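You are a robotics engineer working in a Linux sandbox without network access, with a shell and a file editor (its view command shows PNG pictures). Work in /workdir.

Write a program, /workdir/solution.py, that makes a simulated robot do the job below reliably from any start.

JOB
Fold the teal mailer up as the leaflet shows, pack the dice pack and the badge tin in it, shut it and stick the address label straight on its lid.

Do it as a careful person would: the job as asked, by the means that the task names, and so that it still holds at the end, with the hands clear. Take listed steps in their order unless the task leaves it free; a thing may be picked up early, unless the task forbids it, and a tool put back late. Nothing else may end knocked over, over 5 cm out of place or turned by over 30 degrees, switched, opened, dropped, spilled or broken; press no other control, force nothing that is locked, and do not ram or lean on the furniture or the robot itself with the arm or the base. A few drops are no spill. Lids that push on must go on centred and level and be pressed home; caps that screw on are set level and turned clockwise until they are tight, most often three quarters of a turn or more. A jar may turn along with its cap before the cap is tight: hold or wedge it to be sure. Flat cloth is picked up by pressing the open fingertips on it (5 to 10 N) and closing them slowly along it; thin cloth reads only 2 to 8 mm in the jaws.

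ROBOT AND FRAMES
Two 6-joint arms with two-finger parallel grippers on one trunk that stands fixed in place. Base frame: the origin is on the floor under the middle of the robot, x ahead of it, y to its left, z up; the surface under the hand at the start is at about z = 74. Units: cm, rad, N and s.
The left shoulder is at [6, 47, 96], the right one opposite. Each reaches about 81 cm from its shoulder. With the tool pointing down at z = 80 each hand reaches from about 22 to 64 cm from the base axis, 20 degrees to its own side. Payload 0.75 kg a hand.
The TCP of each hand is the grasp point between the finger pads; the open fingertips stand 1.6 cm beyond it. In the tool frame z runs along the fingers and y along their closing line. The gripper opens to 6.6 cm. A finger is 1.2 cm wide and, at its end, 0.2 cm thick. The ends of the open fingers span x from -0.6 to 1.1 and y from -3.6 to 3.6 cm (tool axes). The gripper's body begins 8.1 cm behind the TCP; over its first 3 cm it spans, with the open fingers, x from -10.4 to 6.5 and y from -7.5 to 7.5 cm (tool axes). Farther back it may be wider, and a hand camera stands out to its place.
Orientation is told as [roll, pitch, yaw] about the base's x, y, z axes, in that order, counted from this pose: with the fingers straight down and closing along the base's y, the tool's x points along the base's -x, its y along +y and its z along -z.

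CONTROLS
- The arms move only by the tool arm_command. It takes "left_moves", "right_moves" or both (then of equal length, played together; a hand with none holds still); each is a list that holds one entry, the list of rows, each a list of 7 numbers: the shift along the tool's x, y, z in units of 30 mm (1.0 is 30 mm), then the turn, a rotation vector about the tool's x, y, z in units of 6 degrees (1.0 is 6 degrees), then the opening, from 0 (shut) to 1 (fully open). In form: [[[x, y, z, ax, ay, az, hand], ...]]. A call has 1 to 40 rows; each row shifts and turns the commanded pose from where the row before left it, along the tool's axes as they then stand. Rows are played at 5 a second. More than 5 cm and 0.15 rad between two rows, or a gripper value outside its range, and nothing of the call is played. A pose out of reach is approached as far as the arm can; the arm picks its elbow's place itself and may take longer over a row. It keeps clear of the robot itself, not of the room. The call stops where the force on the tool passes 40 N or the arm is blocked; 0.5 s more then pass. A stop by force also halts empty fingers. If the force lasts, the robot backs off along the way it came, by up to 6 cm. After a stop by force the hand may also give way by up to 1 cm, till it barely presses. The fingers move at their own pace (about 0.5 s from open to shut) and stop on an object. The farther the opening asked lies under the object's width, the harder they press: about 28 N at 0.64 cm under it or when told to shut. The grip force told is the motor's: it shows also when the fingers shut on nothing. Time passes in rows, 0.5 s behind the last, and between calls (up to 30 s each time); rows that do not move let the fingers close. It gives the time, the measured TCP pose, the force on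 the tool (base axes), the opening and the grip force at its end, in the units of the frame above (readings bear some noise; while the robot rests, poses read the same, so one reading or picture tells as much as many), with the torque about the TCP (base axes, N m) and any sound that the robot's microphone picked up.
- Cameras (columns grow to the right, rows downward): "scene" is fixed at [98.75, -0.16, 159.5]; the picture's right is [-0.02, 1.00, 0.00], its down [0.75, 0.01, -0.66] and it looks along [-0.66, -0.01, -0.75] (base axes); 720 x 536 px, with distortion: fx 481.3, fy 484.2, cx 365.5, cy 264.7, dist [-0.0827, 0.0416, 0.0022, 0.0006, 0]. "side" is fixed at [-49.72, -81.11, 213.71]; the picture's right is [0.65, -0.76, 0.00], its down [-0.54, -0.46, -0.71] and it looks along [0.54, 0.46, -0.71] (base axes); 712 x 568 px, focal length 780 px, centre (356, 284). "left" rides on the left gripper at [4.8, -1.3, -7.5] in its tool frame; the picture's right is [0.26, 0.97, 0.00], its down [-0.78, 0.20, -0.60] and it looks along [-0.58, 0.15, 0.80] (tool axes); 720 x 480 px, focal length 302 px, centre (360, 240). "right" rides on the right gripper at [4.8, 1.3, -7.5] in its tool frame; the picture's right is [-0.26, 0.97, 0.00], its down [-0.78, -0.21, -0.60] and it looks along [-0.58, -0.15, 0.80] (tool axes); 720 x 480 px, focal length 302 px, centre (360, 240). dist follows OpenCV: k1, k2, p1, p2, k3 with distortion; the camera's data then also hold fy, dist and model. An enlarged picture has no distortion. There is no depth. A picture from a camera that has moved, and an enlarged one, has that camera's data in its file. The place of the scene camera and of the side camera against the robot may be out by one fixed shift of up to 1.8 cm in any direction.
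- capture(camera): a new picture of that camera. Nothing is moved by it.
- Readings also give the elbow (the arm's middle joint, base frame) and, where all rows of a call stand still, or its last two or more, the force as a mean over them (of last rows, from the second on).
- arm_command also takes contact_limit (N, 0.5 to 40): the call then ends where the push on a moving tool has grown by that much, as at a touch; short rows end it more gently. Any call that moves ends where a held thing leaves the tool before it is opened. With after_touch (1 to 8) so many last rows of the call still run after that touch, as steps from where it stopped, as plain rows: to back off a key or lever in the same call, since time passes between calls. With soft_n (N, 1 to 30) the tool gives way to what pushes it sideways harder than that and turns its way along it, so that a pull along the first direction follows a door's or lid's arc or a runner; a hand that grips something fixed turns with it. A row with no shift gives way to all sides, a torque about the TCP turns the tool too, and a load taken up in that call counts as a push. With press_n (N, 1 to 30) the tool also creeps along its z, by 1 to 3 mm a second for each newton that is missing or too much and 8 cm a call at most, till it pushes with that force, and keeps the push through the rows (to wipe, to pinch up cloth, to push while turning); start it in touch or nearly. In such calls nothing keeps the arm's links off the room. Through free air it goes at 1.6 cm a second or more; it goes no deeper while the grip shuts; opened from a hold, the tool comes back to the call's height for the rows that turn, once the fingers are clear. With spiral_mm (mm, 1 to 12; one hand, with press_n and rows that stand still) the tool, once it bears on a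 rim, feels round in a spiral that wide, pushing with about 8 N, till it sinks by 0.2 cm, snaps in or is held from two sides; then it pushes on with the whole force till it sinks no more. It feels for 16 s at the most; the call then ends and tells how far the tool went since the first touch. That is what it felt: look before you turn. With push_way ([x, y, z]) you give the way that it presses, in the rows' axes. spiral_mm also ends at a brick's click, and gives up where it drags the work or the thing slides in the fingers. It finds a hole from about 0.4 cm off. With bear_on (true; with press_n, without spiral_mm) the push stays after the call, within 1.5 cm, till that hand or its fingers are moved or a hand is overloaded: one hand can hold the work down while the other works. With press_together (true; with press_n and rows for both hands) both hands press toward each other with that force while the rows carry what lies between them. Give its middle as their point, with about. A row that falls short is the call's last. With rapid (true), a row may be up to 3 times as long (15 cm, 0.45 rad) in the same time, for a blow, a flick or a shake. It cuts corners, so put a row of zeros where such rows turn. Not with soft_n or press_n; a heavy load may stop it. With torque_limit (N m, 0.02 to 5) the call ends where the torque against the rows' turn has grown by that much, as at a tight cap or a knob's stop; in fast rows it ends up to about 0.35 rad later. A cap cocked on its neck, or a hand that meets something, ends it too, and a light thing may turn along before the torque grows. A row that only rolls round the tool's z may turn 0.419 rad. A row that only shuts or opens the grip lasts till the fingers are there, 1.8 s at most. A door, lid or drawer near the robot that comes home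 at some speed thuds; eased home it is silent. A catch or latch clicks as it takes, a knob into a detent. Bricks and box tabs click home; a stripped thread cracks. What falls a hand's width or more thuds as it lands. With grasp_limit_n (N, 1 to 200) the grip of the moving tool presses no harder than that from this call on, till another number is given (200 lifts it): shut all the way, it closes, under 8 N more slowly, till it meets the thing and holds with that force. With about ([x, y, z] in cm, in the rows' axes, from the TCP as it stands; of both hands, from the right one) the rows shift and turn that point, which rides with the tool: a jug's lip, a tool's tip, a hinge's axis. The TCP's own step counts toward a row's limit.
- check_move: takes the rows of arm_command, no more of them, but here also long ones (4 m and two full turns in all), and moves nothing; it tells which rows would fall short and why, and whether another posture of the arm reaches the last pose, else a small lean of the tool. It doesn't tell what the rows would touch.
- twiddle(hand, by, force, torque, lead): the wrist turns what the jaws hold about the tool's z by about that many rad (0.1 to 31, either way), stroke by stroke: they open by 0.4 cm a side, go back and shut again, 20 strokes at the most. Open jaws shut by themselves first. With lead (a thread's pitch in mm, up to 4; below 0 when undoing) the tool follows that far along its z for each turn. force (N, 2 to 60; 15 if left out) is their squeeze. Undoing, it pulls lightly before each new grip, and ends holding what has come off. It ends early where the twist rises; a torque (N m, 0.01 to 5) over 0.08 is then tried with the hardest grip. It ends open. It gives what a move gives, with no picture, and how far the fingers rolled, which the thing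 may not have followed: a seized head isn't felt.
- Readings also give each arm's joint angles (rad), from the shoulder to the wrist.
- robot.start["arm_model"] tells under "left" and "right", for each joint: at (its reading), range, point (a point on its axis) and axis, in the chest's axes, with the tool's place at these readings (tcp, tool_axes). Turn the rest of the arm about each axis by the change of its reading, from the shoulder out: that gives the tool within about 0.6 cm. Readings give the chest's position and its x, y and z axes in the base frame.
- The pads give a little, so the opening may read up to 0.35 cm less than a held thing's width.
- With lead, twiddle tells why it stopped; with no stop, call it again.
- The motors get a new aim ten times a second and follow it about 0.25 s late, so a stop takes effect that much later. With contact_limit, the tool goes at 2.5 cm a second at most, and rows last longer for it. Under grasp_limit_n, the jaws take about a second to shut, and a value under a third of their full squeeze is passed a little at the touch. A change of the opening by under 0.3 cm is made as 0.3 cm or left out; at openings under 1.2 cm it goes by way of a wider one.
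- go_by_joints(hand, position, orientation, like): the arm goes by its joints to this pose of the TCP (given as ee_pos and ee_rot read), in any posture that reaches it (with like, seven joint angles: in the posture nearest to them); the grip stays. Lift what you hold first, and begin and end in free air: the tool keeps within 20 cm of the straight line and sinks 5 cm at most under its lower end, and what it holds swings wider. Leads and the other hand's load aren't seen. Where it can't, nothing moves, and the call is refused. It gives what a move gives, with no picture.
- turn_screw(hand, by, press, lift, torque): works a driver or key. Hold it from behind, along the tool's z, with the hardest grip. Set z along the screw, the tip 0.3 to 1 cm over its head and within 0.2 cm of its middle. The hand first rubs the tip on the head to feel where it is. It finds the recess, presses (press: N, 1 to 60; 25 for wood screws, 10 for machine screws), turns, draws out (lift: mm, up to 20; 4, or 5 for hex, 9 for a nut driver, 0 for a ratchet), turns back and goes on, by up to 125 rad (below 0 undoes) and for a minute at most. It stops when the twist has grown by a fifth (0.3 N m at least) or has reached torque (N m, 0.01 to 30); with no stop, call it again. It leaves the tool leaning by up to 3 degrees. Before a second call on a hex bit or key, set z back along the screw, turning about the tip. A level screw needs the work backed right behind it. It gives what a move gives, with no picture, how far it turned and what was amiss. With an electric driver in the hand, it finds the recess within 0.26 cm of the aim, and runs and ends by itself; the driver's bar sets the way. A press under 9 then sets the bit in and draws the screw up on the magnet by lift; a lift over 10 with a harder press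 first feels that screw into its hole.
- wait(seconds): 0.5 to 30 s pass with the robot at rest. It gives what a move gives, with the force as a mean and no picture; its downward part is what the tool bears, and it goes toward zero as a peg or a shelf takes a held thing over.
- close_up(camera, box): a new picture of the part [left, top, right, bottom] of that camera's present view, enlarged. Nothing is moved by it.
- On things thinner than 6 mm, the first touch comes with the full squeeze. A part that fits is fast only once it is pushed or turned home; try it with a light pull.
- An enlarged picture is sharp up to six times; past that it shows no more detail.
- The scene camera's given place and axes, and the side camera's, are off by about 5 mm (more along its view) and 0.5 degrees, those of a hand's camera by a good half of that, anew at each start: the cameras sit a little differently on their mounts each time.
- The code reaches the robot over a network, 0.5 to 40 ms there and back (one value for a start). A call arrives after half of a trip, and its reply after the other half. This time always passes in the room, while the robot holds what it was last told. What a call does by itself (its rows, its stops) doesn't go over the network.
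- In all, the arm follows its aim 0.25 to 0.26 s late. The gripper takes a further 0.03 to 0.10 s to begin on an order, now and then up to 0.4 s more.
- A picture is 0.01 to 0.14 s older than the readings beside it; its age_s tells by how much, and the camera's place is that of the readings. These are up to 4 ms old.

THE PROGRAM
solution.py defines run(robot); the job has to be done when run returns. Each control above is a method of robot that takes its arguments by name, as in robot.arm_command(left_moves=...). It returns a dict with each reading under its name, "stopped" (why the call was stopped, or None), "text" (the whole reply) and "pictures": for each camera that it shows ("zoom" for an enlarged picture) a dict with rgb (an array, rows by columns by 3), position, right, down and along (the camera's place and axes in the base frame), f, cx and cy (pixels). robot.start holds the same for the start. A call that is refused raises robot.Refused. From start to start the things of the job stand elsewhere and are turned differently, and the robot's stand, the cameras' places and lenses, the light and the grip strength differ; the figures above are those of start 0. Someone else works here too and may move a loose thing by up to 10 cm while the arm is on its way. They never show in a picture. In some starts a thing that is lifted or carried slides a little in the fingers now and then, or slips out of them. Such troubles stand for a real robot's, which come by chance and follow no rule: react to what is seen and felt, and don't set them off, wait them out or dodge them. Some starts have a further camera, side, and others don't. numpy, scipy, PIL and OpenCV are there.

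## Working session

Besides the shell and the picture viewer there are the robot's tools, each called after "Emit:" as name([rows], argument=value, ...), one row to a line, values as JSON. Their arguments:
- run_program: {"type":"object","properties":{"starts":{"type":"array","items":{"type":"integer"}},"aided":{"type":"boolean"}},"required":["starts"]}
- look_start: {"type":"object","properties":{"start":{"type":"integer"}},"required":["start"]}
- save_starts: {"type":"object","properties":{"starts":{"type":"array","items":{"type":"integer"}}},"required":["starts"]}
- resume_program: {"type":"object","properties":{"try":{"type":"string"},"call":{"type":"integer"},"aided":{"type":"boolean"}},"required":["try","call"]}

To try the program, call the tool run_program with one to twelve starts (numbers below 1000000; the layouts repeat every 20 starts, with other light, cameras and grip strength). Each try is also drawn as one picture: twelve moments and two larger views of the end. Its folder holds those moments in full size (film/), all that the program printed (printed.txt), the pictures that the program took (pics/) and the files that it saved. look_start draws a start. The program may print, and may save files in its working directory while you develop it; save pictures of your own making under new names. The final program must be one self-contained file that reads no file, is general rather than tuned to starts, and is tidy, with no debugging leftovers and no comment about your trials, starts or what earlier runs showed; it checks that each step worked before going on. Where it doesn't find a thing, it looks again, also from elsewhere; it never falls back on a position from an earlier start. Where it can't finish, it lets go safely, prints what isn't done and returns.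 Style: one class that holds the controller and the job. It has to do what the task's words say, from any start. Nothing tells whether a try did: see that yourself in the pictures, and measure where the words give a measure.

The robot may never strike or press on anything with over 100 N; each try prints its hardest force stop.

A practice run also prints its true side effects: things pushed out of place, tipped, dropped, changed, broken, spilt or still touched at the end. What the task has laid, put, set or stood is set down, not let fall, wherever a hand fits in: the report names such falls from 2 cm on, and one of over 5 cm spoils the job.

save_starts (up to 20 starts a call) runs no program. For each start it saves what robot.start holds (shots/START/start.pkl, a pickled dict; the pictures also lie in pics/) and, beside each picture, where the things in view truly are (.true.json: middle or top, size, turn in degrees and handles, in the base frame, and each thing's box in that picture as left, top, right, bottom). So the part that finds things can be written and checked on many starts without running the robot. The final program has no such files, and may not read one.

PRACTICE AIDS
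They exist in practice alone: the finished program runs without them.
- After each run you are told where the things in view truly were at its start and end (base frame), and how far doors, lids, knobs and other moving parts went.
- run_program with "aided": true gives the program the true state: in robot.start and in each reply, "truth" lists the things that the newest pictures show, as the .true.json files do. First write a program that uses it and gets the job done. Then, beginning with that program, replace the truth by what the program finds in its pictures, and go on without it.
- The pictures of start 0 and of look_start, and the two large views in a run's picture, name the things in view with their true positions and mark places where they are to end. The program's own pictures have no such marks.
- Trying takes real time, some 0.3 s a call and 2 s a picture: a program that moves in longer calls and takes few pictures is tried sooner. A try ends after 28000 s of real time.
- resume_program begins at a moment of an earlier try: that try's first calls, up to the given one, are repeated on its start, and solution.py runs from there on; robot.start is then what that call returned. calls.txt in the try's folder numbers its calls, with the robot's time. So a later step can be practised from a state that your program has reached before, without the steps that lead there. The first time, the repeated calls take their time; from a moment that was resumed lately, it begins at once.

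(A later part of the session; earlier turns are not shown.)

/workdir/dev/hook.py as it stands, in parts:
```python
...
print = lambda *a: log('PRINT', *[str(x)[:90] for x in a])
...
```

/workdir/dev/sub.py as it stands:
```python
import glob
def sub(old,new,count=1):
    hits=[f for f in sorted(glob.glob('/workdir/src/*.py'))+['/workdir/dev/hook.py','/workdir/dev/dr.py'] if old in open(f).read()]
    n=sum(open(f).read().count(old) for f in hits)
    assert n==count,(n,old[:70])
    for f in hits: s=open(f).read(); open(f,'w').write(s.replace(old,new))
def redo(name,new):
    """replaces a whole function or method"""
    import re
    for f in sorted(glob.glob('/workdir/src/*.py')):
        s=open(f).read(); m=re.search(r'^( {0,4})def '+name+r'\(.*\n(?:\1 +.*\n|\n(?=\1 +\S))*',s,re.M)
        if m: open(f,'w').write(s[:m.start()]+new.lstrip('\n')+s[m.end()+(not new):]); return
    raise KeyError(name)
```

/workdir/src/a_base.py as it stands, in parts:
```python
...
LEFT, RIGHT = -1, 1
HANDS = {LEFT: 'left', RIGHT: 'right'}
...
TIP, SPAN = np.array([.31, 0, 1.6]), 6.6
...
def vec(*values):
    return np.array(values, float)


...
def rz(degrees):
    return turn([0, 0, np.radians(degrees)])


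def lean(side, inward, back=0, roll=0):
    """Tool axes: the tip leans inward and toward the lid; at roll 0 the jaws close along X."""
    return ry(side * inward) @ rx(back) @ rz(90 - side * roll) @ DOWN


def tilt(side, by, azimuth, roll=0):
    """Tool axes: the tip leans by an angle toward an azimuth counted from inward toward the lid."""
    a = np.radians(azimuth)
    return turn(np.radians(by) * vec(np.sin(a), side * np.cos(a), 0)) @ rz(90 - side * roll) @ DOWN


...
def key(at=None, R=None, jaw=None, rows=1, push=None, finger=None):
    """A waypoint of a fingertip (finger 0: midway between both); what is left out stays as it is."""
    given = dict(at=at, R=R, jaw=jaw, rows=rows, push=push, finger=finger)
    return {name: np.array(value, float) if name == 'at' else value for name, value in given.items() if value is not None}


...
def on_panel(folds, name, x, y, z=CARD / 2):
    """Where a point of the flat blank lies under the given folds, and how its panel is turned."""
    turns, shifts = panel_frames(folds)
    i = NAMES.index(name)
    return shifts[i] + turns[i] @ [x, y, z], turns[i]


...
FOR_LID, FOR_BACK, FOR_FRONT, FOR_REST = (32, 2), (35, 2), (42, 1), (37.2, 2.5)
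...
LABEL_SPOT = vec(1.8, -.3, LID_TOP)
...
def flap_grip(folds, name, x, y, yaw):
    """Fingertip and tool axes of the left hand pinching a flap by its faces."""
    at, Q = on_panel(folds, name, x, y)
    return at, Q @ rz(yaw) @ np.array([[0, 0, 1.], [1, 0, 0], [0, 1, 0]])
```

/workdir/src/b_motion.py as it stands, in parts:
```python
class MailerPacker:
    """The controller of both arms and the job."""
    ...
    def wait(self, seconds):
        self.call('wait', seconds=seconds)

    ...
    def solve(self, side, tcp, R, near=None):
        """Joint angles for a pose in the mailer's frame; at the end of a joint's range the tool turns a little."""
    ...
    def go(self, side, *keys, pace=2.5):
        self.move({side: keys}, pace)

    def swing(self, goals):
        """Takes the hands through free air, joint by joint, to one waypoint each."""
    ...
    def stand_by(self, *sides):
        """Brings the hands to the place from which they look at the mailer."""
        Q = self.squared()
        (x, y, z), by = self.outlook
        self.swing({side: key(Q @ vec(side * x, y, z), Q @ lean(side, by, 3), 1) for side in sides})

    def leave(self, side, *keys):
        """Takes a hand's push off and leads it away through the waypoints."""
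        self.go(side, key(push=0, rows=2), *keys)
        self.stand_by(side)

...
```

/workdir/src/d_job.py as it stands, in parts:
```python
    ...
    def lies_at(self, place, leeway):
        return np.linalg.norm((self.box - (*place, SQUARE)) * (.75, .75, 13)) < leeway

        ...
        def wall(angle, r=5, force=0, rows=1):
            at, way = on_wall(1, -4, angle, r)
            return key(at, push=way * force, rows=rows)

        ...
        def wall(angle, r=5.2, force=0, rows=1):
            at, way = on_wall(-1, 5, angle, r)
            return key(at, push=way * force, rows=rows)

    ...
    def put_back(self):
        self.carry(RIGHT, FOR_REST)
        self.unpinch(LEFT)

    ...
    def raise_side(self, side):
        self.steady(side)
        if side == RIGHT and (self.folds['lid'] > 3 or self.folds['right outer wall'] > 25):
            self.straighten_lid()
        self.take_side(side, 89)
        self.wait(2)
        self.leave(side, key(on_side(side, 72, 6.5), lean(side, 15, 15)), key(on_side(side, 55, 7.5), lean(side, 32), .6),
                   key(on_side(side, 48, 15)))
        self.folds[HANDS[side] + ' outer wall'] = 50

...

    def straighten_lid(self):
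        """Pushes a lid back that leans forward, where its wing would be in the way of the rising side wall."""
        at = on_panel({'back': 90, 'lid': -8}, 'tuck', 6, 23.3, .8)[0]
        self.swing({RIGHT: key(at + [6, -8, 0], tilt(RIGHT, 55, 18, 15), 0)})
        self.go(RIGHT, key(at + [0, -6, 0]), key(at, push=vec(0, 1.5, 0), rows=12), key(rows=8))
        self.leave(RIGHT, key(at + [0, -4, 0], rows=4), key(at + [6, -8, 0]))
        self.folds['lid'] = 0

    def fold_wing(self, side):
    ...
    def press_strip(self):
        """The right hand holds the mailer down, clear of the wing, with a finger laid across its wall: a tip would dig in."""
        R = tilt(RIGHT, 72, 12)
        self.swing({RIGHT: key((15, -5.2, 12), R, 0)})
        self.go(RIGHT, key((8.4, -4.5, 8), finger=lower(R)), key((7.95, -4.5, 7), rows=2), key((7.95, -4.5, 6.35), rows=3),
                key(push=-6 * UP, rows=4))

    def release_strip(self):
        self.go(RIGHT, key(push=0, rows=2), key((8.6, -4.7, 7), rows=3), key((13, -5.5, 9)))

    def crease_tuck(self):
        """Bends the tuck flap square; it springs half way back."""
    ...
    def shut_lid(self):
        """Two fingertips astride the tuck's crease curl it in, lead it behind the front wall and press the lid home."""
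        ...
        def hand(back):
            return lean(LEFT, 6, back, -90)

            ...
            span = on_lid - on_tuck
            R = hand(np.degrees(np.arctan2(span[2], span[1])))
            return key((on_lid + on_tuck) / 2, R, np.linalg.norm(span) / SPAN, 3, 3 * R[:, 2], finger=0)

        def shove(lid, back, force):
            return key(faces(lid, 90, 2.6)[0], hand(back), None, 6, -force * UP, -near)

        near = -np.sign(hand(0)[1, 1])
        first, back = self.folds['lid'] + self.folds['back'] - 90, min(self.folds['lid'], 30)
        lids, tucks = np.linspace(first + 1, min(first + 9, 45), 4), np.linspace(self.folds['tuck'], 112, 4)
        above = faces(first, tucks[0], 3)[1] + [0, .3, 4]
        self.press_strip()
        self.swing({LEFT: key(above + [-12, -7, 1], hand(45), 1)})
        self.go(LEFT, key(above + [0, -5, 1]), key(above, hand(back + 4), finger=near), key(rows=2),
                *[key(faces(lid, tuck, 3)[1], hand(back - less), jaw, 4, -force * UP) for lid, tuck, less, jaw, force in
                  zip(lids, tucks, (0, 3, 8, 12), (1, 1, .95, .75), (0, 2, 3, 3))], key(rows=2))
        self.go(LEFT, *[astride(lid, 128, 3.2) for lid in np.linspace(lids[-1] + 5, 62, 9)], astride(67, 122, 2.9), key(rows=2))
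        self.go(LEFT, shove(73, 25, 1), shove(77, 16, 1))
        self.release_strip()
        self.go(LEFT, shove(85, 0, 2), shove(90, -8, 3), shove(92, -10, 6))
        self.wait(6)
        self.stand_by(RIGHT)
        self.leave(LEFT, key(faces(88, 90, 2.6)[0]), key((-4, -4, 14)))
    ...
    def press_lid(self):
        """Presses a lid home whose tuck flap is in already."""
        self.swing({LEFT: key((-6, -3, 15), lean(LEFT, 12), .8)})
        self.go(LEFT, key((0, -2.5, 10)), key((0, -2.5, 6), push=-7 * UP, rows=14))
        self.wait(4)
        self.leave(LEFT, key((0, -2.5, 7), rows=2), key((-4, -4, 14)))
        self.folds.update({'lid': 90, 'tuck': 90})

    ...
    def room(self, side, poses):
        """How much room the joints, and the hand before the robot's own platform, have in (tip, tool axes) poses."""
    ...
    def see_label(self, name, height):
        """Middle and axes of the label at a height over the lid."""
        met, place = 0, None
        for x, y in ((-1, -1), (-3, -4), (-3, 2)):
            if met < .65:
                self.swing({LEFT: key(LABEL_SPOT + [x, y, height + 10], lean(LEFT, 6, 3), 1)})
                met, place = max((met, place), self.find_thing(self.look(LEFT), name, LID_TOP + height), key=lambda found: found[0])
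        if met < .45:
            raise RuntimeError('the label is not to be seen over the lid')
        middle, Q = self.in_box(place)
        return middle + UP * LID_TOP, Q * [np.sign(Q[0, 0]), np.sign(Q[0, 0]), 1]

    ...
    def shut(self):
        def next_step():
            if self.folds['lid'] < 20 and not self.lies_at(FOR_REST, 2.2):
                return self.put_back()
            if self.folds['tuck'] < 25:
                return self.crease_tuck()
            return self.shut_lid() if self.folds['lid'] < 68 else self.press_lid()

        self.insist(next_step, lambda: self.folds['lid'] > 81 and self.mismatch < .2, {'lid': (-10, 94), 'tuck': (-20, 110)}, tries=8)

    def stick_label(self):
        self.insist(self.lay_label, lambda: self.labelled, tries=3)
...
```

View /workdir/v/a.png

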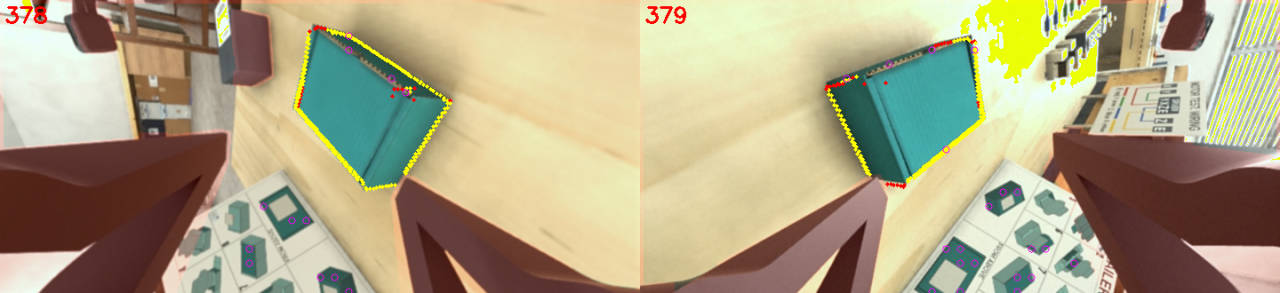

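```bash
cd /workdir && python3 - <<'E'
import sys; sys.path.insert(0,'dev')
from sub import *
sub("lambda: self.folds['lid'] > 81 and","lambda: self.folds['lid'] > 76 and")
sub("if self.folds['lid'] < 68 else","if self.folds['lid'] < 66 else")
E
X=x9 PEEK=shut_lid,6,side dev/mk 13 13 092_start43 s402
```

```text
092_start43 call 402
```

Emit:
resume_program(try="092_start43", call=402, aided=true)

```text
start 43: the program ran to its end; ended at 1049 s after 54 calls; force stops 0; side effects: none; picture: runs/094_start43/film.png
truly, at the start (base frame, cm): teal mailer middle [28.5, 1.1, 74.1], turned -72.0 degrees; dice pack middle [57.3, 46.5, 74.9], turned -69.0 degrees; teal mailer inside top [28.9, 1.2, 74.3], turned -72.0 degrees; badge tin middle [42.8, 43.5, 74.8], turned -7.0 degrees; address label middle [38.6, -39.0, 81.5], turned -59.0 degrees; teal mailer left lid wing middle [41.0, 16.1, 74.1], turned to 0.0 degrees (shut 90.0, open 0.0); teal mailer right outer wall middle [32.4, -10.6, 74.1], turned to -0.0 degrees (shut 90.0, open 0.0); teal mailer front wall middle [20.6, -1.5, 74.1], turned to 0.0 degrees (shut 90.0, open 0.0); teal mailer right front ear middle [24.3, -12.3, 74.1], turned to -0.0 degrees (shut 90.0, open 0.0); teal mailer right wall top middle [33.4, -13.7, 74.1], turned to 0.0 degrees (shut 90.0, open 0.0); lead plug middle [41.4, 58.6, 74.7], turned -90.0 degrees; teal mailer back wall middle [36.5, 3.7, 74.1], turned to -0.0 degrees (shut 90.0, open 0.0); teal mailer right back ear middle [39.9, -7.1, 74.1], turned to 0.0 degrees (shut 90.0, open 0.0); teal mailer left back ear middle [32.8, 14.5, 74.1], turned to 0.0 degrees (shut 90.0, open 0.0); teal mailer right inner wall middle [34.4, -16.8, 74.1], turned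 to 0.0 degrees (shut 90.0, open 0.0); teal mailer left inner wall middle [22.6, 19.0, 74.1], turned to 0.0 degrees (shut 90.0, open 0.0)
truly, at the end (base frame, cm): teal mailer middle [41.7, 1.9, 74.1], turned -99.0 degrees; dice pack middle [41.6, 5.9, 75.2], turned -9.0 degrees; teal mailer inside top [42.1, 1.9, 74.3], turned -99.0 degrees; badge tin middle [40.7, -1.1, 75.1], turned -89.0 degrees; address label middle [38.6, -39.0, 81.5], turned -59.0 degrees; teal mailer left lid wing middle [42.7, 9.7, 81.3], turned to 99.5 degrees (shut 90.0, open 0.0); label feeder middle [42.8, -36.5, 77.7], turned -59.0 degrees; teal mailer left wall top middle [43.1, 10.8, 80.0], turned to 92.6 degrees (shut 90.0, open 0.0); teal mailer tuck flap middle [36.1, 2.8, 85.1], turned to 56.2 degrees (shut 90.0, open 0.0); teal mailer right lid wing middle [40.2, -5.7, 81.4], turned to 100.1 degrees (shut 90.0, open 0.0); teal mailer right wall top middle [40.3, -7.0, 80.0], turned to 93.6 degrees (shut 90.0, open 0.0); teal mailer left outer wall middle [43.2, 11.2, 77.1], turned to 89.6 degrees (shut 90.0, open 0.0); teal mailer right outer wall middle [40.3, -7.3, 77.1], turned to 89.6 degrees (shut 90.0, open 0.0); teal mailer lid middle [42.7, 1.8, 83.1], turned to 53.7 degrees (shut 90.0, open 0.0); teal mailer front wall middle [36.4, 2.8, 77.1], turned to 90.9 degrees (shut 90.0, open 0.0); teal mailer back wall middle [47.0, 1.1, 77.1], turned to 91.2 degrees (shut 90.0, open 0.0)
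truly, parts that move: teal mailer left lid wing turns from 90 (shut) to 0 (open) degrees: 0 at the start, 0 to 99.7 on the way, 99.5 at the end; teal mailer right outer wall turns from 90 (shut) to 0 (open) degrees: -0 at the start, -0 to 90.4 on the way, 89.6 at the end; teal mailer front wall turns from 90 (shut) to 0 (open) degrees: 0 at the start, 0 to 91.3 on the way, 90.9 at the end; teal mailer right front ear turns from 90 (shut) to 0 (open) degrees: -0 at the start, -0 to -0 on the way, -0 at the end; teal mailer right wall top turns from 90 (shut) to 0 (open) degrees: 0 at the start, 0 to 93.8 on the way, 93.6 at the end; teal mailer back wall turns from 90 (shut) to 0 (open) degrees: -0 at the start, -0 to 91.3 on the way, 91.2 at the end; teal mailer right back ear turns from 90 (shut) to 0 (open) degrees: 0 at the start, 0 to 90.1 on the way, 89.5 at the end; teal mailer left back ear turns from 90 (shut) to 0 (open) degrees: 0 at the start, 0 to 89.5 on the way, 89.5 at the end
```

```bash
cd /workdir && dev/l | cut -c1-200
```

```text
/workdir/runs/094_start43
== 13 shutting the lid @402 t=970 cpu=0
406 L [-2.2 -11.1 14.7] [0.1 0.1 0.4] 6.59 [-2 9 0] ([39.1 2.7 74.1] -90.0)
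408 L [-2.6 -5.7 14.3] [-0.1 0.0 -0.1] 6.59 [0 0 4] ([39.1 2.7 74.1] -90.0)
410 L [-2.4 -5.9 10.8] [0.1 -0.4 -0.2] 6.59 [-8 12 1] tf=64 ([39.1 2.7 74.1] -90.0)
412 L [-2.5 -4.9 10.3] [0.0 -0.9 -0.5] 5.95 [-9 12 1] tf=84 ([39.2 2.7 74.1] -91.0)
414 L [-2.4 -4.0 10.3] [0.1 -0.8 -0.4] 4.96 [-10 14 1] tf=90 ([39.7 2.4 74.1] -94.0)
416 L [-2.4 -1.7 9.9] [0.1 -0.3 -0.1] 3.10 [5 -14 -3] l=61 tf=97 ([40.3 2.1 74.1] -98.0)
418 STOP row 1 (left hand): the held thing left the tool; the commanded p shut_lid<_shut<_run_code
421 L [-2.7 -1.5 9.6] [-0.2 0.1 0] 3.04 [6 -12 -1] l=64 tf=76 ([41.6 2.0 74.1] -99.0)
423 L [-2.7 -1.6 9.1] [-0.2 0.2 -0.2] 3.04 [-1 -1 5] l=68 tf=77 ([41.6 2.0 74.1] -99.0)
425 L [-2.7 -1.7 8.8] [-0.2 0.3 -0.1] 3.04 [-1 -1 4] l=69 ([41.7 2.0 74.1] -99.0)
427 L [-2.8 -1.9 8.1] [-0.3 0.6 -0.1] 3.04 [1 -2 4] l=72 ([41.7 2.0 74.1] -99.0)
429 L [-2.9 -2.0 8.0] [-0.4 0.6 -0.2] 3.04 [1 -4 4] tf=75 ([41.7 2.0 74.1] -99.0)
431 L [-2.7 -1.9 8.5] [-0.2 0.1 0.1] 3.04 [-2 6 -3] l=75 tf=68 ([41.7 2.0 74.2] -99.0)
433 L [-2.6 -2.1 7.9] [-0.1 0.0 -0.1] 3.04 [-7 11 2] l=79 ([41.7 2.0 74.1] -99.0)
435 R [10.6 -5.0 8.0] [-0.2 0.1 0.0] 0.00 [7 7 -11] ([41.7 2.0 74.1] -99.0)
437 R [12.9 -5.4 9.1] [-0.1 0.1 0.1] 0.00 [6 4 -11] ([41.7 2.0 74.1] -99.0)
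439 L [-2.6 -2.2 7.0] [-0.1 0.1 0.2] 3.04 [-8 12 4] l=84 tf=63 ([41.6 2.0 74.1] -99.0)
441 L [-2.6 -2.3 6.6] [-0.1 0.1 0.4] 2.98 [-10 14 9] l=86 tf=52 ([41.6 2.0 74.1] -99.0)
443 L [-2.5 -2.2 6.6] [0 0.1 0.7] 2.94 [-11 14 16] tf=44 ([41.6 2.0 74.1] -99.0)
450 leave [0.4 -0.3 -0.1] 391 83 11 | bw 94/91 l 51/54 tf 52/56 llw 105/100 rlw 109/100
PRINT The mailer is folded packed shut and labelled.
END 456 t 1049.1
```

```bash
cd /workdir && python3 - <<'E'
import sys; sys.path.insert(0,'dev')
from sub import *
redo('straighten_lid','''    def straighten_lid(self, side):
        """A fingertip under the tuck flap pushes a lid that leans forward back upright."""
        def under(lid):
            return on_panel({'back': 90, 'lid': lid, 'tuck': self.folds['tuck']}, 'tuck', side * 6, 23.3, .8)[0]

        first = max(self.folds['lid'] + 12, 25)
        self.swing({side: key(under(first) + [side * 7, -2, 2], tilt(side, max(55, first), 18, 15), 0)})
        self.go(side, *[key(under(lid), rows=2) for lid in np.arange(first, 12, -7)],
                key(under(-8), tilt(side, 55, 18, 15), rows=8, push=vec(0, 1.5, 0)), key(rows=8))
        self.leave(side, key(under(-8) + [0, -4, -.3], rows=4), key(under(-8) + [side * 7, -7, 0]))
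        self.folds['lid'] = 0

    def reopen(self):
        """Raises a lid again whose tuck flap has missed its way in."""
        self.press_strip()
        self.straighten_lid(LEFT)
        self.release_strip()
        self.stand_by(RIGHT)
''')
sub("            self.straighten_lid()\n","            self.straighten_lid(RIGHT)\n")
sub("""            if self.folds['lid'] < 20 and not self.lies_at(FOR_REST, 2.2):
                return self.put_back()
            if self.folds['tuck'] < 25:
                return self.crease_tuck()
            return self.shut_lid() if self.folds['lid'] < 66 else self.press_lid()
""","""            if self.folds['lid'] > 22:
                return self.press_lid() if self.folds['lid'] > 66 else self.reopen()
            if not self.lies_at(FOR_REST, 2.2):
                return self.put_back()
            return self.crease_tuck() if self.folds['tuck'] < 25 else self.shut_lid()
""")
sub("""        first, back = self.folds['lid'] + self.folds['back'] - 90, min(self.folds['lid'], 30)
        lids, tucks = np.linspace(first + 1, min(first + 9, 45), 4), np.linspace(self.folds['tuck'], 112, 4)
""","""        first = self.folds['lid'] + self.folds['back'] - 90
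        lids, tucks = np.linspace(first + 1, first + 9, 4), np.linspace(self.folds['tuck'], 112, 4)
""")
sub("key(above, hand(back + 4), finger=near)","key(above, hand(first + 4), finger=near)")
sub("hand(back - less), jaw","hand(first - less), jaw")
sub("""tries=8)

    def stick_label""","""tries=10)

    def stick_label""")
E
cat dev/dr.py | head -70; PEEK=straighten_lid,6,side dev/mk 13 13 094_start43 s450
```

```text
# dry run of the final program with perfect perception: joint limits and clearances.  dr.py layout|all [lim] [first last]
import os,sys,glob,json,inspect
from scipy.spatial import cKDTree
SRC=''.join(open(f).read() for f in sorted(glob.glob('/workdir/src/*.py'))); exec(SRC); SRC=SRC.split('\n')
LY,LW=float(os.environ.get('LY',0)),float(os.environ.get('LW',50))
LIM=float(sys.argv[2]) if len(sys.argv)>2 else .5
def _box(x,y,z,d=.8):
    g=np.stack(np.meshgrid(*[np.linspace(a,b,max(2,int(abs(b-a)/d)+1)) for a,b in(x,y,z)],indexing='ij'),-1); m=np.ones(g.shape[:3],bool); m[1:-1,1:-1,1:-1]=0; return g[m]
FING=np.vstack([_box((-.18-.33*e,.8+.22*e),(.06*e,.25+.3*e),(1.6-d,1.6-d),.8) for d in np.arange(1.2,9.7,.6) for e in[min(d,6.7)]])
BODY={s:dict(rail=_box((-1.8,1.8),(-7.5,7.5),(-10.8,-8.1)),body=_box((-3,3),(-3,3),(-23,-10.8),1.5),cam=_box((2,6.5),(1.28*s-1.5,1.28*s+1.5),(-10.5,-7.4)),big=np.vstack([_box((-10.4,-6),(-2.3,2.3),(-13,-8.1)),_box((-6,-2),(-2,2),(-14,-11))])) for s in HANDS}
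def pts(s,g): F=FING+[0,g*3.3,0]; return dict(fing=np.vstack([F,F*[1,-1,1]]),**BODY[s])
from scipy.ndimage import distance_transform_edt
DT=[distance_transform_edt(CHART!=i).astype(np.float32)/20 for i in range(len(NAMES))]
def short(n): return ''.join(w[0] for w in n.split()) if ' ' in n else n
BUSY=dict(raise_back='left wing,lid,tuck,back,left back ear,right back ear,right wing',set_back='zz' if os.environ.get('BACK') else 'left wing,lid,tuck,back,right wing',raise_front='front,left front ear',set_front='front',fold_ear='ear',take_side='wall',pry_side='wall',raise_side='wall',crease_side='wall',roll_side='wall',carry='',fold_wing='wing',crease_tuck='tuck',shut_lid='lid,tuck,wing')
AFTER=dict(set_back={'back':89},raise_back={'back':70},raise_front={'front':18,'left front ear':20})
class R_:
    Refused=KeyError
    start={h+k:v for h in HANDS.values() for k,v in(('_ee_pos',[30,0,100]),('_ee_rot',[0,0,0]),('_width',6.),('_joint angles',[0]*7))}
class Dry(MailerPacker):
    def call(s,name,**k): return dict(stopped=None,text='')
    def joints(s,side): return s.aim.get(side,np.zeros(6))
    def width(s,side):
        st=[f.function for f in inspect.stack(0)]
        return 4. if 'pick' in st or 'put' in st else .8
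    def strain(s,side): return 30
    def clutter(s,spot): s.look_over(LEFT,spot,18); return spot!=SPARE_SPOTS[int(os.environ.get('SPOT',0))]
    def park(s):
        for side in HANDS: s.aim[side]=arm_joints(side,vec(32,-26*side,101),DOWN); s.push[side]=np.zeros(3); s.jaw[side]=1
    def withdraw(s): pass
    def look(s,side): return None
    def search_card(s,v): return s.L['teal mailer'].copy()
    def free_edges(s,v,p): return [0,0,0,0,np.ones(99)]
    def look(s,side): return {}
    def fit_arms(s,si): s.box=s.box if len(si)>1 else s.L['teal mailer'].copy(); return 1
    def survey(s,scan=None): pass
    def squash(s,end,x,r): s.go(LEFT,key(on_wall(end,x,158,r)[0]))
    def find_thing(s,v,name,floor):
        st=[f.function for f in inspect.stack(0)]
        if 'look_inside' in st: return 1,s.box.copy()
        if 'see_label' in st: return 1,s.box+[*(box_frame(s.box)[1]@LABEL_SPOT)[:2],0]
        return 1,s.places.get(name,s.L[name]).copy()
    def insist(s,step,done,scan=None,tries=4):
        if done(): return
        if 'tuck' in (scan or {}): step()
        if 'back' in (scan or {}): step(); s.folds['back']=float(os.environ.get('BACK',64)); step(); step(); s.folds.update(back=float(os.environ.get('B2',89)),lid=float(os.environ.get('LID',0))); return
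        step(); n=getattr(step,'__name__',''); s.folds.update(AFTER.get(n,{})); s.clicked=True
        for k,v in (scan or {}).items():
            if 'outer' in k and v==(0,40): s.folds[k]=12
        if not done(): print('NOT DONE',n,scan)
    def play(s,steps):
        st=[f for f in inspect.stack(0) if f.function not in('play','move','go','swing','<lambda>','<dictcomp>','<listcomp>')]; names=[f.function for f in st]
        busy=[BUSY[n] for n in names if n in BUSY]; busy=busy[0].split(',') if busy and 'stand_by' not in names and 'pin' not in names and 'steady' not in names else []
        o,B=box_frame(s.box); turns,shifts=panel_frames(s.folds); n=max(map(len,steps.values())); best={}
        def note(k,v,i):
            if v<best.get(k,(LIM,))[0]: best[k]=(round(float(v),1),i)
        fo,FB=box_frame(s.L[LABEL])
        for i in list(range(0,n,2))+[n-1]:
            W={}
            for side in HANDS:
                q,g=steps[side][min(i,len(steps[side])-1)][:2] if side in steps else (s.aim[side],s.jaw[side]); p,R=s.tool(side,q); W[side]={k:P@R.T+p for k,P in pts(side,g).items()}
                if side not in steps: continue
                h=HANDS[side][0]
                for k,P in W[side].items():
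                    m=.4 if k=='fing' else 0
                    note(f'{h}.{k}/table',P[:,2].min()+m,i); X=P@B.T+o
                    note(f'{h}.{k}/platform',np.hypot(np.maximum(X[:,0]-18,0),np.maximum(X[:,2]-83.3,0)).min(),i)
                    note(f'{h}.{k}/leaflet',np.maximum((59.6+.575*(X[:,2]-74)-X[:,0])*.866,abs(X[:,1]-s.L['teal mailer'][1]*.7-LY)-LW).min(),i)
                    note(f'{h}.{k}/feeder',np.linalg.norm(np.maximum(abs((X-fo)@FB-[0,4.8,3.75])-[6,5.9,3.75],0),axis=1).min(),i)
                    if not {'pick','put','pack','move_aside'}&set(names):
094_start43 call 450
```

Emit:
resume_program(try="094_start43", call=450, aided=true)

```text
start 43: the program ran to its end; ended at 1161 s after 48 calls; force stops 0; side effects: none; picture: runs/095_start43/film.png
truly, at the start (base frame, cm): teal mailer middle [28.5, 1.1, 74.1], turned -72.0 degrees; dice pack middle [57.3, 46.5, 74.9], turned -69.0 degrees; teal mailer inside top [28.9, 1.2, 74.3], turned -72.0 degrees; badge tin middle [42.8, 43.5, 74.8], turned -7.0 degrees; address label middle [38.6, -39.0, 81.5], turned -59.0 degrees; teal mailer left lid wing middle [41.0, 16.1, 74.1], turned to 0.0 degrees (shut 90.0, open 0.0); teal mailer right outer wall middle [32.4, -10.6, 74.1], turned to -0.0 degrees (shut 90.0, open 0.0); teal mailer front wall middle [20.6, -1.5, 74.1], turned to 0.0 degrees (shut 90.0, open 0.0); teal mailer right front ear middle [24.3, -12.3, 74.1], turned to -0.0 degrees (shut 90.0, open 0.0); teal mailer right wall top middle [33.4, -13.7, 74.1], turned to 0.0 degrees (shut 90.0, open 0.0); lead plug middle [41.4, 58.6, 74.7], turned -90.0 degrees; teal mailer back wall middle [36.5, 3.7, 74.1], turned to -0.0 degrees (shut 90.0, open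 0.0); teal mailer right back ear middle [39.9, -7.1, 74.1], turned to 0.0 degrees (shut 90.0, open 0.0); teal mailer left back ear middle [32.8, 14.5, 74.1], turned to 0.0 degrees (shut 90.0, open 0.0); teal mailer right inner wall middle [34.4, -16.8, 74.1], turned to 0.0 degrees (shut 90.0, open 0.0); teal mailer left inner wall middle [22.6, 19.0, 74.1], turned to 0.0 degrees (shut 90.0, open 0.0)
truly, at the end (base frame, cm): teal mailer middle [37.9, 1.7, 74.1], turned -97.0 degrees; dice pack middle [37.5, 5.5, 75.2], turned -7.0 degrees; teal mailer inside top [38.2, 1.6, 74.3], turned -97.0 degrees; badge tin middle [36.9, -1.3, 75.1], turned -87.0 degrees; address label middle [38.6, -39.0, 81.5], turned -59.0 degrees; teal mailer left wall top middle [39.0, 10.6, 80.0], turned to 91.3 degrees (shut 90.0, open 0.0); label feeder middle [42.8, -36.5, 77.7], turned -59.0 degrees; teal mailer right wall top middle [36.7, -7.3, 80.0], turned to 93.5 degrees (shut 90.0, open 0.0); teal mailer left outer wall middle [39.0, 11.0, 77.1], turned to 89.5 degrees (shut 90.0, open 0.0); teal mailer left lid wing middle [39.0, 9.8, 77.7], turned to 89.3 degrees (shut 90.0, open 0.0); teal mailer left inner wall middle [38.9, 10.3, 77.1], turned to 88.1 degrees (shut 90.0, open 0.0); teal mailer right outer wall middle [36.7, -7.6, 77.1], turned to 89.5 degrees (shut 90.0, open 0.0); teal mailer right inner wall middle [36.8, -6.9, 77.1], turned to 85.8 degrees (shut 90.0, open 0.0); teal mailer right lid wing middle [37.0, -6.1, 77.7], turned to 100.2 degrees (shut 90.0, open 0.0); teal mailer lid middle [37.9, 1.7, 79.8], turned to 91.5 degrees (shut 90.0, open 0.0); teal mailer front wall middle [32.5, 2.4, 77.1], turned to 89.3 degrees (shut 90.0, open 0.0)
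truly, parts that move: teal mailer left lid wing turns from 90 (shut) to 0 (open) degrees: 0 at the start, 0 to 99.6 on the way, 89.3 at the end; teal mailer right outer wall turns from 90 (shut) to 0 (open) degrees: -0 at the start, -0 to 90.5 on the way, 89.5 at the end; teal mailer front wall turns from 90 (shut) to 0 (open) degrees: 0 at the start, 0 to 91.3 on the way, 89.3 at the end; teal mailer right front ear turns from 90 (shut) to 0 (open) degrees: -0 at the start, -0 to -0 on the way, -0 at the end; teal mailer right wall top turns from 90 (shut) to 0 (open) degrees: 0 at the start, 0 to 93.6 on the way, 93.5 at the end; teal mailer back wall turns from 90 (shut) to 0 (open) degrees: -0 at the start, -0 to 91.3 on the way, 91 at the end; teal mailer right back ear turns from 90 (shut) to 0 (open) degrees: 0 at the start, 0 to 90 on the way, 89.5 at the end; teal mailer left back ear turns from 90 (shut) to 0 (open) degrees: 0 at the start, 0 to 89.5 on the way, 89.5 at the end
```

```bash
cd /workdir && dev/l | cut -c1-200
```

```text
/workdir/runs/095_start43
== 13 shutting the lid @450 t=1033 cpu=0
454 L [-7.2 -3.6 10.6] [-1.2 0.9 -0.3] 0.00 [0 6 -8] l=48 tf=73 
456 L [-6.8 -1.5 13.8] [-0.8 0.6 -0.3] 0.00 [0 2 -9] l=31 tf=65 
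458 L [-6.4 1.5 16.1] [-0.4 0.2 -0.1] 0.00 [-11 7 3] l=16 tf=61 
460 L [-6.2 4.7 16.9] [-0.2 0.4 0.0] 0.00 [-12 8 1] bw=89 l=4 
462 L [-6.8 6.1 17.2] [-0.8 0.8 0.1] 0.00 [-11 7 1] l=21 
464 L [-6.7 6.1 17.2] [-0.7 0.8 0.2] 0.00 [-11 6 1] 
471 reopen [0.3 -0.2 -0.3] 504 91 20 | l 19/22 tf 58/59
478 leave [0.3 -0.2 -1.2] 327 80 23 | l 19/21 tf 59/59 llw 93/89 rlw 111/100
492 leave [0.2 -0.3 -0.2] 439 89 8 | l 82/92 tf 90/88
PRINT The mailer is folded packed shut and labelled.
END 498 t 1161.3
```

```bash
cd /workdir && python3 - <<'E'
import sys; sys.path.insert(0,'dev')
from sub import *
sub("'tuck', side * 6, 23.3, .8)[0]","'tuck', side * 5, 22.8, .8)[0]")
sub("key(under(first) + [side * 7, -2, 2], tilt(side, max(55, first), 18, 15), 0)","key(under(first) + [side * 7, -3, 2], tilt(side, max(60, first), 25, 15), 0)")
sub("key(under(-8), tilt(side, 55, 18, 15), rows=8","key(under(-8), tilt(side, 62, 25, 15), rows=8")
sub("key(under(-8) + [side * 7, -7, 0]))","key(under(-8) + [side * 8, -7, 0]))")
E
LID=10 python3 dev/dr.py 3 .5 9; PEEK=straighten_lid,6,side dev/mk 13 13 094_start43 s450
```

```text
3 straighten_lid<raise_side:1193 22 r.fing/tuck=0.3@12 rsing=0.21
3 leave<straighten_lid:562 10 r.fing/tuck=0.3@4 rsing=0.24
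3 take_side<raise_side:1124 26 r.big/tuck=0.4@24
3 leave<raise_side:562 14 r.big/tuck=0.4@2
3 crease_side<insist:1145 22 r.big/tuck=0.4@12 r.big/lid=0.4@20
3 leave<crease_side:562 14 r.big/lid=0.4@0 r.big/tuck=0.5@4
rows 304
094_start43 call 450
```

Emit:
resume_program(try="094_start43", call=450, aided=true)

```text
start 43: the program ran to its end; ended at 1399 s after 160 calls; force stops 0; side effects: none; picture: runs/096_start43/film.png
truly, at the start (base frame, cm): teal mailer middle [28.5, 1.1, 74.1], turned -72.0 degrees; dice pack middle [57.3, 46.5, 74.9], turned -69.0 degrees; teal mailer inside top [28.9, 1.2, 74.3], turned -72.0 degrees; badge tin middle [42.8, 43.5, 74.8], turned -7.0 degrees; address label middle [38.6, -39.0, 81.5], turned -59.0 degrees; teal mailer left lid wing middle [41.0, 16.1, 74.1], turned to 0.0 degrees (shut 90.0, open 0.0); teal mailer right outer wall middle [32.4, -10.6, 74.1], turned to -0.0 degrees (shut 90.0, open 0.0); teal mailer front wall middle [20.6, -1.5, 74.1], turned to 0.0 degrees (shut 90.0, open 0.0); teal mailer right front ear middle [24.3, -12.3, 74.1], turned to -0.0 degrees (shut 90.0, open 0.0); teal mailer right wall top middle [33.4, -13.7, 74.1], turned to 0.0 degrees (shut 90.0, open 0.0); lead plug middle [41.4, 58.6, 74.7], turned -90.0 degrees; teal mailer back wall middle [36.5, 3.7, 74.1], turned to -0.0 degrees (shut 90.0, open 0.0); teal mailer right back ear middle [39.9, -7.1, 74.1], turned to 0.0 degrees (shut 90.0, open 0.0); teal mailer left back ear middle [32.8, 14.5, 74.1], turned to 0.0 degrees (shut 90.0, open 0.0); teal mailer right inner wall middle [34.4, -16.8, 74.1], turned to 0.0 degrees (shut 90.0, open 0.0); teal mailer left inner wall middle [22.6, 19.0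, 74.1], turned to 0.0 degrees (shut 90.0, open 0.0)
truly, at the end (base frame, cm): teal mailer middle [43.1, -5.4, 74.1], turned -137.0 degrees; dice pack middle [45.4, -2.4, 75.2], turned -47.0 degrees; teal mailer inside top [43.4, -5.7, 74.3], turned -137.0 degrees; badge tin middle [40.2, -7.2, 75.1], turned -127.0 degrees; address label middle [39.0, -40.6, 81.5], turned -56.0 degrees; teal mailer right lid wing middle [37.7, -11.1, 83.0], turned to 99.9 degrees (shut 90.0, open 0.0); teal mailer right wall top middle [36.5, -11.5, 80.0], turned to 93.6 degrees (shut 90.0, open 0.0); teal mailer right outer wall middle [36.2, -11.7, 77.1], turned to 89.5 degrees (shut 90.0, open 0.0); label feeder middle [42.9, -37.9, 77.7], turned -56.0 degrees; teal mailer right inner wall middle [36.8, -11.3, 77.1], turned to 85.7 degrees (shut 90.0, open 0.0); teal mailer tuck flap middle [40.8, -2.9, 87.9], turned to 63.0 degrees (shut 90.0, open 0.0); teal mailer lid middle [44.7, -7.1, 84.2], turned to 37.6 degrees (shut 90.0, open 0.0); teal mailer back wall middle [46.8, -9.4, 77.1], turned to 89.5 degrees (shut 90.0, open 0.0); teal mailer front wall middle [39.5, -1.4, 77.1], turned to 90.4 degrees (shut 90.0, open 0.0); teal mailer left lid wing middle [49.3, -0.5, 83.0], turned to 99.1 degrees (shut 90.0, open 0.0); teal mailer left front ear middle [47.7, 2.9, 76.9], turned to 89.5 degrees (shut 90.0, open 0.0)
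truly, parts that move: teal mailer left lid wing turns from 90 (shut) to 0 (open) degrees: 0 at the start, 0 to 99.5 on the way, 99.1 at the end; teal mailer right outer wall turns from 90 (shut) to 0 (open) degrees: -0 at the start, -0 to 90.6 on the way, 89.5 at the end; teal mailer front wall turns from 90 (shut) to 0 (open) degrees: 0 at the start, 0 to 90.9 on the way, 90.4 at the end; teal mailer right front ear turns from 90 (shut) to 0 (open) degrees: -0 at the start, -0 to -0 on the way, -0 at the end; teal mailer right wall top turns from 90 (shut) to 0 (open) degrees: 0 at the start, 0 to 93.6 on the way, 93.6 at the end; teal mailer back wall turns from 90 (shut) to 0 (open) degrees: -0 at the start, -0 to 91.2 on the way, 89.5 at the end; teal mailer right back ear turns from 90 (shut) to 0 (open) degrees: 0 at the start, 0 to 0 on the way, 0 at the end; teal mailer left back ear turns from 90 (shut) to 0 (open) degrees: 0 at the start, 0 to 0 on the way, 0 at the end
```

```bash
cd /workdir && dev/l | cut -c1-200
```

```text
/workdir/runs/096_start43
== 13 shutting the lid @450 t=1033 cpu=0
454 L [-7.3 -2.2 10.8] [-2.3 1.8 -0.2] 0.00 [1 9 -10] tf=80 
456 L [-6.4 -0.5 14.0] [-1.4 1.1 0] 0.00 [0 6 -8] l=37 
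458 L [-5.4 1.9 15.9] [-0.4 0.2 -0.1] 0.00 [-10 8 3] l=30 tf=73 
460 L [-5.6 5.3 16.7] [-0.6 0.6 0.2] 0.00 [-10 6 3] l=28 tf=68 
462 L [-5.6 6.3 17.0] [-0.6 0.7 0.3] 0.00 [-10 7 3] l=43 
464 L [-5.6 6.3 16.9] [-0.6 0.7 0.2] 0.00 [-10 6 4] 
471 reopen [0.4 -0.3 0.1] 410 86 12 | bw 95/89 l 35/44 tf 67/68 rlw 109/100
475 L [-7.5 -1.0 13.4] [-2.5 1.2 0.4] 0.00 [-7 9 2] l=42 tf=71 
477 L [-6.7 1.5 15.4] [-1.7 0.7 0.0] 0.00 [-11 10 2] l=30 
479 L [-5.3 4.1 16.4] [-0.3 0.3 0.3] 0.00 [-15 7 2] l=43 
481 L [-5.5 6.1 16.6] [-0.5 0.5 0.3] 0.00 [-16 8 2] 
483 L [-5.5 6.1 16.7] [-0.5 0.5 0.3] 0.00 [-13 8 2] 
490 reopen [0.2 -0.1 0.2] 489 93 15 | l 41/43 tf 68/69 rlw 102/100
495 L [-7.3 -2.3 12.4] [-2.3 0.4 0.0] 0.00 [-12 10 4] l=41 tf=73 
497 L [-6.7 0.3 14.8] [-1.7 0.3 0] 0.00 [-16 12 2] l=27 tf=69 
499 L [-5.7 3.6 16.0] [-0.7 0.2 0.1] 0.00 [-22 12 2] l=18 tf=67 
501 L [-5.3 5.9 16.6] [-0.3 0.3 0.3] 0.00 [-21 13 2] l=36 tf=63 
503 L [-5.3 5.9 16.5] [-0.3 0.3 0.2] 0.00 [-18 12 2] 
511 reopen [-0.1 0 -0.3] 396 83 8 | bw 89/89 l 34/36 tf 64/63
PRINT Trying again: the left hand cannot reach [-6.4  3.5 16.9]
526 shut [0.0 0.1 -0.5] 404 83 10 | l 37/38 tf 64/63
PRINT Trying again: the arm stopped: out of reach
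539 shut [0.1 0.0 -0.7] 432 89 10 | l 37/38 tf 63/63
PRINT Trying again: the arm stopped: out of reach
552 shut [0.0 0.1 -0.6] 456 90 12 | l 36/38 tf 63/63 llw 111/99
PRINT Trying again: the arm stopped: out of reach
565 shut [0 0.1 -0.4] 422 83 10 | l 36/38 tf 64/63
PRINT Trying again: the arm stopped: out of reach
578 shut [0.1 0.0 -0.4] 430 84 10 | l 36/38 tf 64/63 llw 118/99
PRINT Trying again: the arm stopped: out of reach
591 shut [0.0 0.1 -0.5] 416 83 12 | l 36/38 tf 64/63
PRINT Trying again: the arm stopped: out of reach
604 shut [0.1 0.1 -0.4] 425 83 11 | l 36/38 tf 64/63
PRINT Not done: shutting the lid (the card does not stay as it should).
END 610 t 1399.2
```

```bash
cd /workdir && python3 - <<'E'
import sys; sys.path.insert(0,'dev')
from sub import *
redo('straighten_lid','''    def straighten_lid(self):
        """Pushes a lid back that leans forward, where its wing would be in the way of the rising side wall."""
        at = on_panel({'back': 90, 'lid': -8}, 'tuck', 6, 23.3, .8)[0]
        self.swing({RIGHT: key(at + [6, -8, 0], tilt(RIGHT, 55, 18, 15), 0)})
        self.go(RIGHT, key(at + [0, -6, 0]), key(at, push=vec(0, 1.5, 0), rows=12), key(rows=8))
        self.leave(RIGHT, key(at + [0, -4, 0], rows=4), key(at + [6, -8, 0]))
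        self.folds['lid'] = 0
''')
sub("self.straighten_lid(RIGHT)","self.straighten_lid()")
redo('reopen','''    def reopen(self):
        """Takes a tuck flap that has missed its way in by its side edge and raises the lid again."""
        def tuck(lid):
            at, R = flap_grip({**self.folds, 'lid': lid}, 'tuck', -6, 24.3, 0)
            return at, R @ rz(ROLL)

        at, R = tuck(self.folds['lid'])
        self.press_strip()
        self.swing({LEFT: key(at - R[:, 2] * 10, R, .5)})
        self.go(LEFT, key(at - R[:, 2] * 4), key(at, rows=4), key(jaw=0, rows=4), key(rows=2),
                *[key(*tuck(lid), rows=2) for lid in np.linspace(self.folds['lid'], -8, 10)])
        self.wait(3)
        at, R = tuck(0)
        self.leave(LEFT, key(at, R), key(jaw=.6, rows=3), key(at - R[:, 2] * 8))
        self.release_strip()
        self.stand_by(RIGHT)
        self.folds['lid'] = 5
''')
E
cat > /tmp/t1.py <<'E'
import glob,sys
exec(''.join(open(f).read() for f in sorted(glob.glob('/workdir/src/*.py'))))
class R_:
    start={h+k:v for h in HANDS.values() for k,v in(('_ee_pos',[30,0,100]),('_ee_rot',[0,0,0]),('_width',6.),('_joint angles',[0]*7))}
P=MailerPacker(R_)
for box in ((37.2,2.5,-90),(41.7,1.9,-99)):
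  P.box=vec(box[0],box[1],np.radians(box[2]))
  for roll in (0,180):
    for yaw in (0,):
      for lid in (54,25,-8):
        at,R=flap_grip({'back':90,'lid':lid,'tuck':55},'tuck',-6,24.3,yaw); R=R@rz(roll)
        try: print(box,roll,lid,at.round(1),P.solve(LEFT,at-R@TIP,R).round(2),round(P.room(LEFT,[(at,R)]),2))
        except RuntimeError as e: print(box,roll,lid,e)
E
python3 /tmp/t1.py
```

```text
(37.2, 2.5, -90) 0 54 [-6.  -5.5 11.3] [ 0.56  0.72  2.2   2.2   1.43 -1.71] 0.46
(37.2, 2.5, -90) 0 25 [-6.  -1.5 15.9] [ 0.5   0.61  2.11  2.11  1.35 -1.02] 0.57
(37.2, 2.5, -90) 0 -8 [-6.   5.  18.1] [ 0.42  0.64  1.88  1.99  1.31 -0.25] 0.54
(37.2, 2.5, -90) 180 54 [-6.  -5.5 11.3] [0.57 0.72 2.21 2.21 1.44 1.41] 0.46
(37.2, 2.5, -90) 180 25 [-6.  -1.5 15.9] [0.5  0.6  2.13 2.12 1.35 2.11] 0.58
(37.2, 2.5, -90) 180 -8 [-6.   5.  18.1] [0.42 0.62 1.9  2.   1.31 2.89] 0.11
(41.7, 1.9, -99) 0 54 [-6.  -5.5 11.3] [ 0.44  0.81  1.89  1.9   1.43 -1.47] 0.37
(41.7, 1.9, -99) 0 25 [-6.  -1.5 15.9] [ 0.41  0.74  1.76  1.85  1.39 -0.78] 0.44
(41.7, 1.9, -99) 0 -8 [-6.   5.  18.1] [0.37 0.84 1.45 1.79 1.38 0.02] 0.34
(41.7, 1.9, -99) 180 54 [-6.  -5.5 11.3] [0.44 0.8  1.91 1.91 1.43 1.65] 0.38
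(41.7, 1.9, -99) 180 25 [-6.  -1.5 15.9] [0.41 0.73 1.79 1.86 1.39 2.35] 0.45
(41.7, 1.9, -99) 180 -8 [-6.   5.  18.1] [ 0.37  0.82  1.42  1.72  1.39 -3.  ] -0.09
```

```bash
cd /workdir && python3 - <<'E'
import sys; sys.path.insert(0,'dev')
from sub import *
sub("""            at, R = flap_grip({**self.folds, 'lid': lid}, 'tuck', -6, 24.3, 0)
            return at, R @ rz(ROLL)
""","""            return flap_grip({**self.folds, 'lid': lid}, 'tuck', -6, 24.3, 0)
""")
E
PEEK=reopen,8,side dev/mk 13 13 094_start43 s450
```

```text
094_start43 call 450
```

Emit:
resume_program(try="094_start43", call=450, aided=true)

```text
start 43: the program ran to its end; ended at 1165 s after 48 calls; force stops 0; side effects: none; picture: runs/097_start43/film.png
truly, at the start (base frame, cm): teal mailer middle [28.5, 1.1, 74.1], turned -72.0 degrees; dice pack middle [57.3, 46.5, 74.9], turned -69.0 degrees; teal mailer inside top [28.9, 1.2, 74.3], turned -72.0 degrees; badge tin middle [42.8, 43.5, 74.8], turned -7.0 degrees; address label middle [38.6, -39.0, 81.5], turned -59.0 degrees; teal mailer left lid wing middle [41.0, 16.1, 74.1], turned to 0.0 degrees (shut 90.0, open 0.0); teal mailer right outer wall middle [32.4, -10.6, 74.1], turned to -0.0 degrees (shut 90.0, open 0.0); teal mailer front wall middle [20.6, -1.5, 74.1], turned to 0.0 degrees (shut 90.0, open 0.0); teal mailer right front ear middle [24.3, -12.3, 74.1], turned to -0.0 degrees (shut 90.0, open 0.0); teal mailer right wall top middle [33.4, -13.7, 74.1], turned to 0.0 degrees (shut 90.0, open 0.0); lead plug middle [41.4, 58.6, 74.7], turned -90.0 degrees; teal mailer back wall middle [36.5, 3.7, 74.1], turned to -0.0 degrees (shut 90.0, open 0.0); teal mailer right back ear middle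 [39.9, -7.1, 74.1], turned to 0.0 degrees (shut 90.0, open 0.0); teal mailer left back ear middle [32.8, 14.5, 74.1], turned to 0.0 degrees (shut 90.0, open 0.0); teal mailer right inner wall middle [34.4, -16.8, 74.1], turned to 0.0 degrees (shut 90.0, open 0.0); teal mailer left inner wall middle [22.6, 19.0, 74.1], turned to 0.0 degrees (shut 90.0, open 0.0)
truly, at the end (base frame, cm): teal mailer middle [37.6, 1.9, 74.1], turned -97.0 degrees; dice pack middle [37.2, 5.9, 75.2], turned -7.0 degrees; teal mailer inside top [38.0, 1.9, 74.3], turned -97.0 degrees; badge tin middle [36.6, -1.3, 75.1], turned -86.0 degrees; address label middle [38.6, -39.0, 81.5], turned -59.0 degrees; teal mailer left wall top middle [38.7, 10.9, 80.0], turned to 91.0 degrees (shut 90.0, open 0.0); label feeder middle [42.8, -36.5, 77.7], turned -59.0 degrees; teal mailer right wall top middle [36.4, -7.0, 80.0], turned to 93.4 degrees (shut 90.0, open 0.0); teal mailer left outer wall middle [38.8, 11.2, 77.1], turned to 89.5 degrees (shut 90.0, open 0.0); teal mailer left lid wing middle [38.7, 9.7, 77.7], turned to 99.6 degrees (shut 90.0, open 0.0); teal mailer left inner wall middle [38.7, 10.5, 77.1], turned to 88.3 degrees (shut 90.0, open 0.0); teal mailer right outer wall middle [36.4, -7.4, 77.1], turned to 89.5 degrees (shut 90.0, open 0.0); teal mailer right inner wall middle [36.5, -6.7, 77.1], turned to 85.9 degrees (shut 90.0, open 0.0); teal mailer right lid wing middle [36.7, -5.9, 77.7], turned to 100.2 degrees (shut 90.0, open 0.0); teal mailer lid middle [37.6, 1.9, 79.8], turned to 91.4 degrees (shut 90.0, open 0.0); teal mailer front wall middle [32.2, 2.6, 77.1], turned to 89.3 degrees (shut 90.0, open 0.0)
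truly, parts that move: teal mailer left lid wing turns from 90 (shut) to 0 (open) degrees: 0 at the start, 0 to 99.8 on the way, 99.6 at the end; teal mailer right outer wall turns from 90 (shut) to 0 (open) degrees: -0 at the start, -0 to 90.4 on the way, 89.5 at the end; teal mailer front wall turns from 90 (shut) to 0 (open) degrees: 0 at the start, 0 to 90.9 on the way, 89.3 at the end; teal mailer right front ear turns from 90 (shut) to 0 (open) degrees: -0 at the start, -0 to -0 on the way, -0 at the end; teal mailer right wall top turns from 90 (shut) to 0 (open) degrees: 0 at the start, 0 to 93.6 on the way, 93.4 at the end; teal mailer back wall turns from 90 (shut) to 0 (open) degrees: -0 at the start, -0 to 91.2 on the way, 91.1 at the end; teal mailer right back ear turns from 90 (shut) to 0 (open) degrees: 0 at the start, 0 to 0 on the way, 0 at the end; teal mailer left back ear turns from 90 (shut) to 0 (open) degrees: 0 at the start, 0 to 89.5 on the way, 89.5 at the end
```

```bash
cd /workdir && dev/l | cut -c1-200 | head -40
```

```text
/workdir/runs/097_start43
== 13 shutting the lid @450 t=1033 cpu=0
454 L [-5.9 -5.9 11.3] [0.1 0.1 0.1] 2.50 [-8 5 6] 
456 L [-5.9 -5.7 11.9] [0.1 0.0 0] 0.19 [-1 -1 -10] l=51 tf=52 
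458 L [-5.9 -2.1 15.9] [0.1 -0.1 0] 0.19 [-2 0 -9] l=27 
460 L [-5.9 3.0 18.0] [0.1 0 0] 0.19 [-13 5 5] l=2 
462 L [-5.9 3.7 18.1] [0.1 0.0 0] 0.19 [-12 6 4] l=-1 
467 R [12.8 -5.3 9.1] [-0.2 0.2 0.1] 0.00 [6 6 -10] 
471 reopen [0.3 0 -0.5] 438 92 27 | l 13/15 tf 54/55 llw 108/100
478 leave [0.2 -0.2 -0.8] 305 82 29 | l 16/16 tf 49/55 rlw 110/100
492 leave [0.2 -0.1 -0.4] 466 95 8 | l 82/91 tf 90/88
PRINT The mailer is folded packed shut and labelled.
END 498 t 1164.9
```

```bash
cd /workdir
python3 - <<'E'
import sys; sys.path.insert(0,'dev')
from sub import *
sub("        self.folds['lid'] = 5\n","        self.folds['lid'] = 12\n")
sub("""            if met < .65:
                self.swing({LEFT: key(LABEL_SPOT + [x, y, height + 10], lean(LEFT, 6, 3), 1)})
""","""            if met < .65:
                self.swing({LEFT: key(LABEL_SPOT + [x, y, height + 10], lean(LEFT, 6, 3), 1)})
""")
E
python3 dev/dr.py 15,16,17,18 .3 13 2>&1 | tail -12; dev/mk
```

```text
rows 437
```

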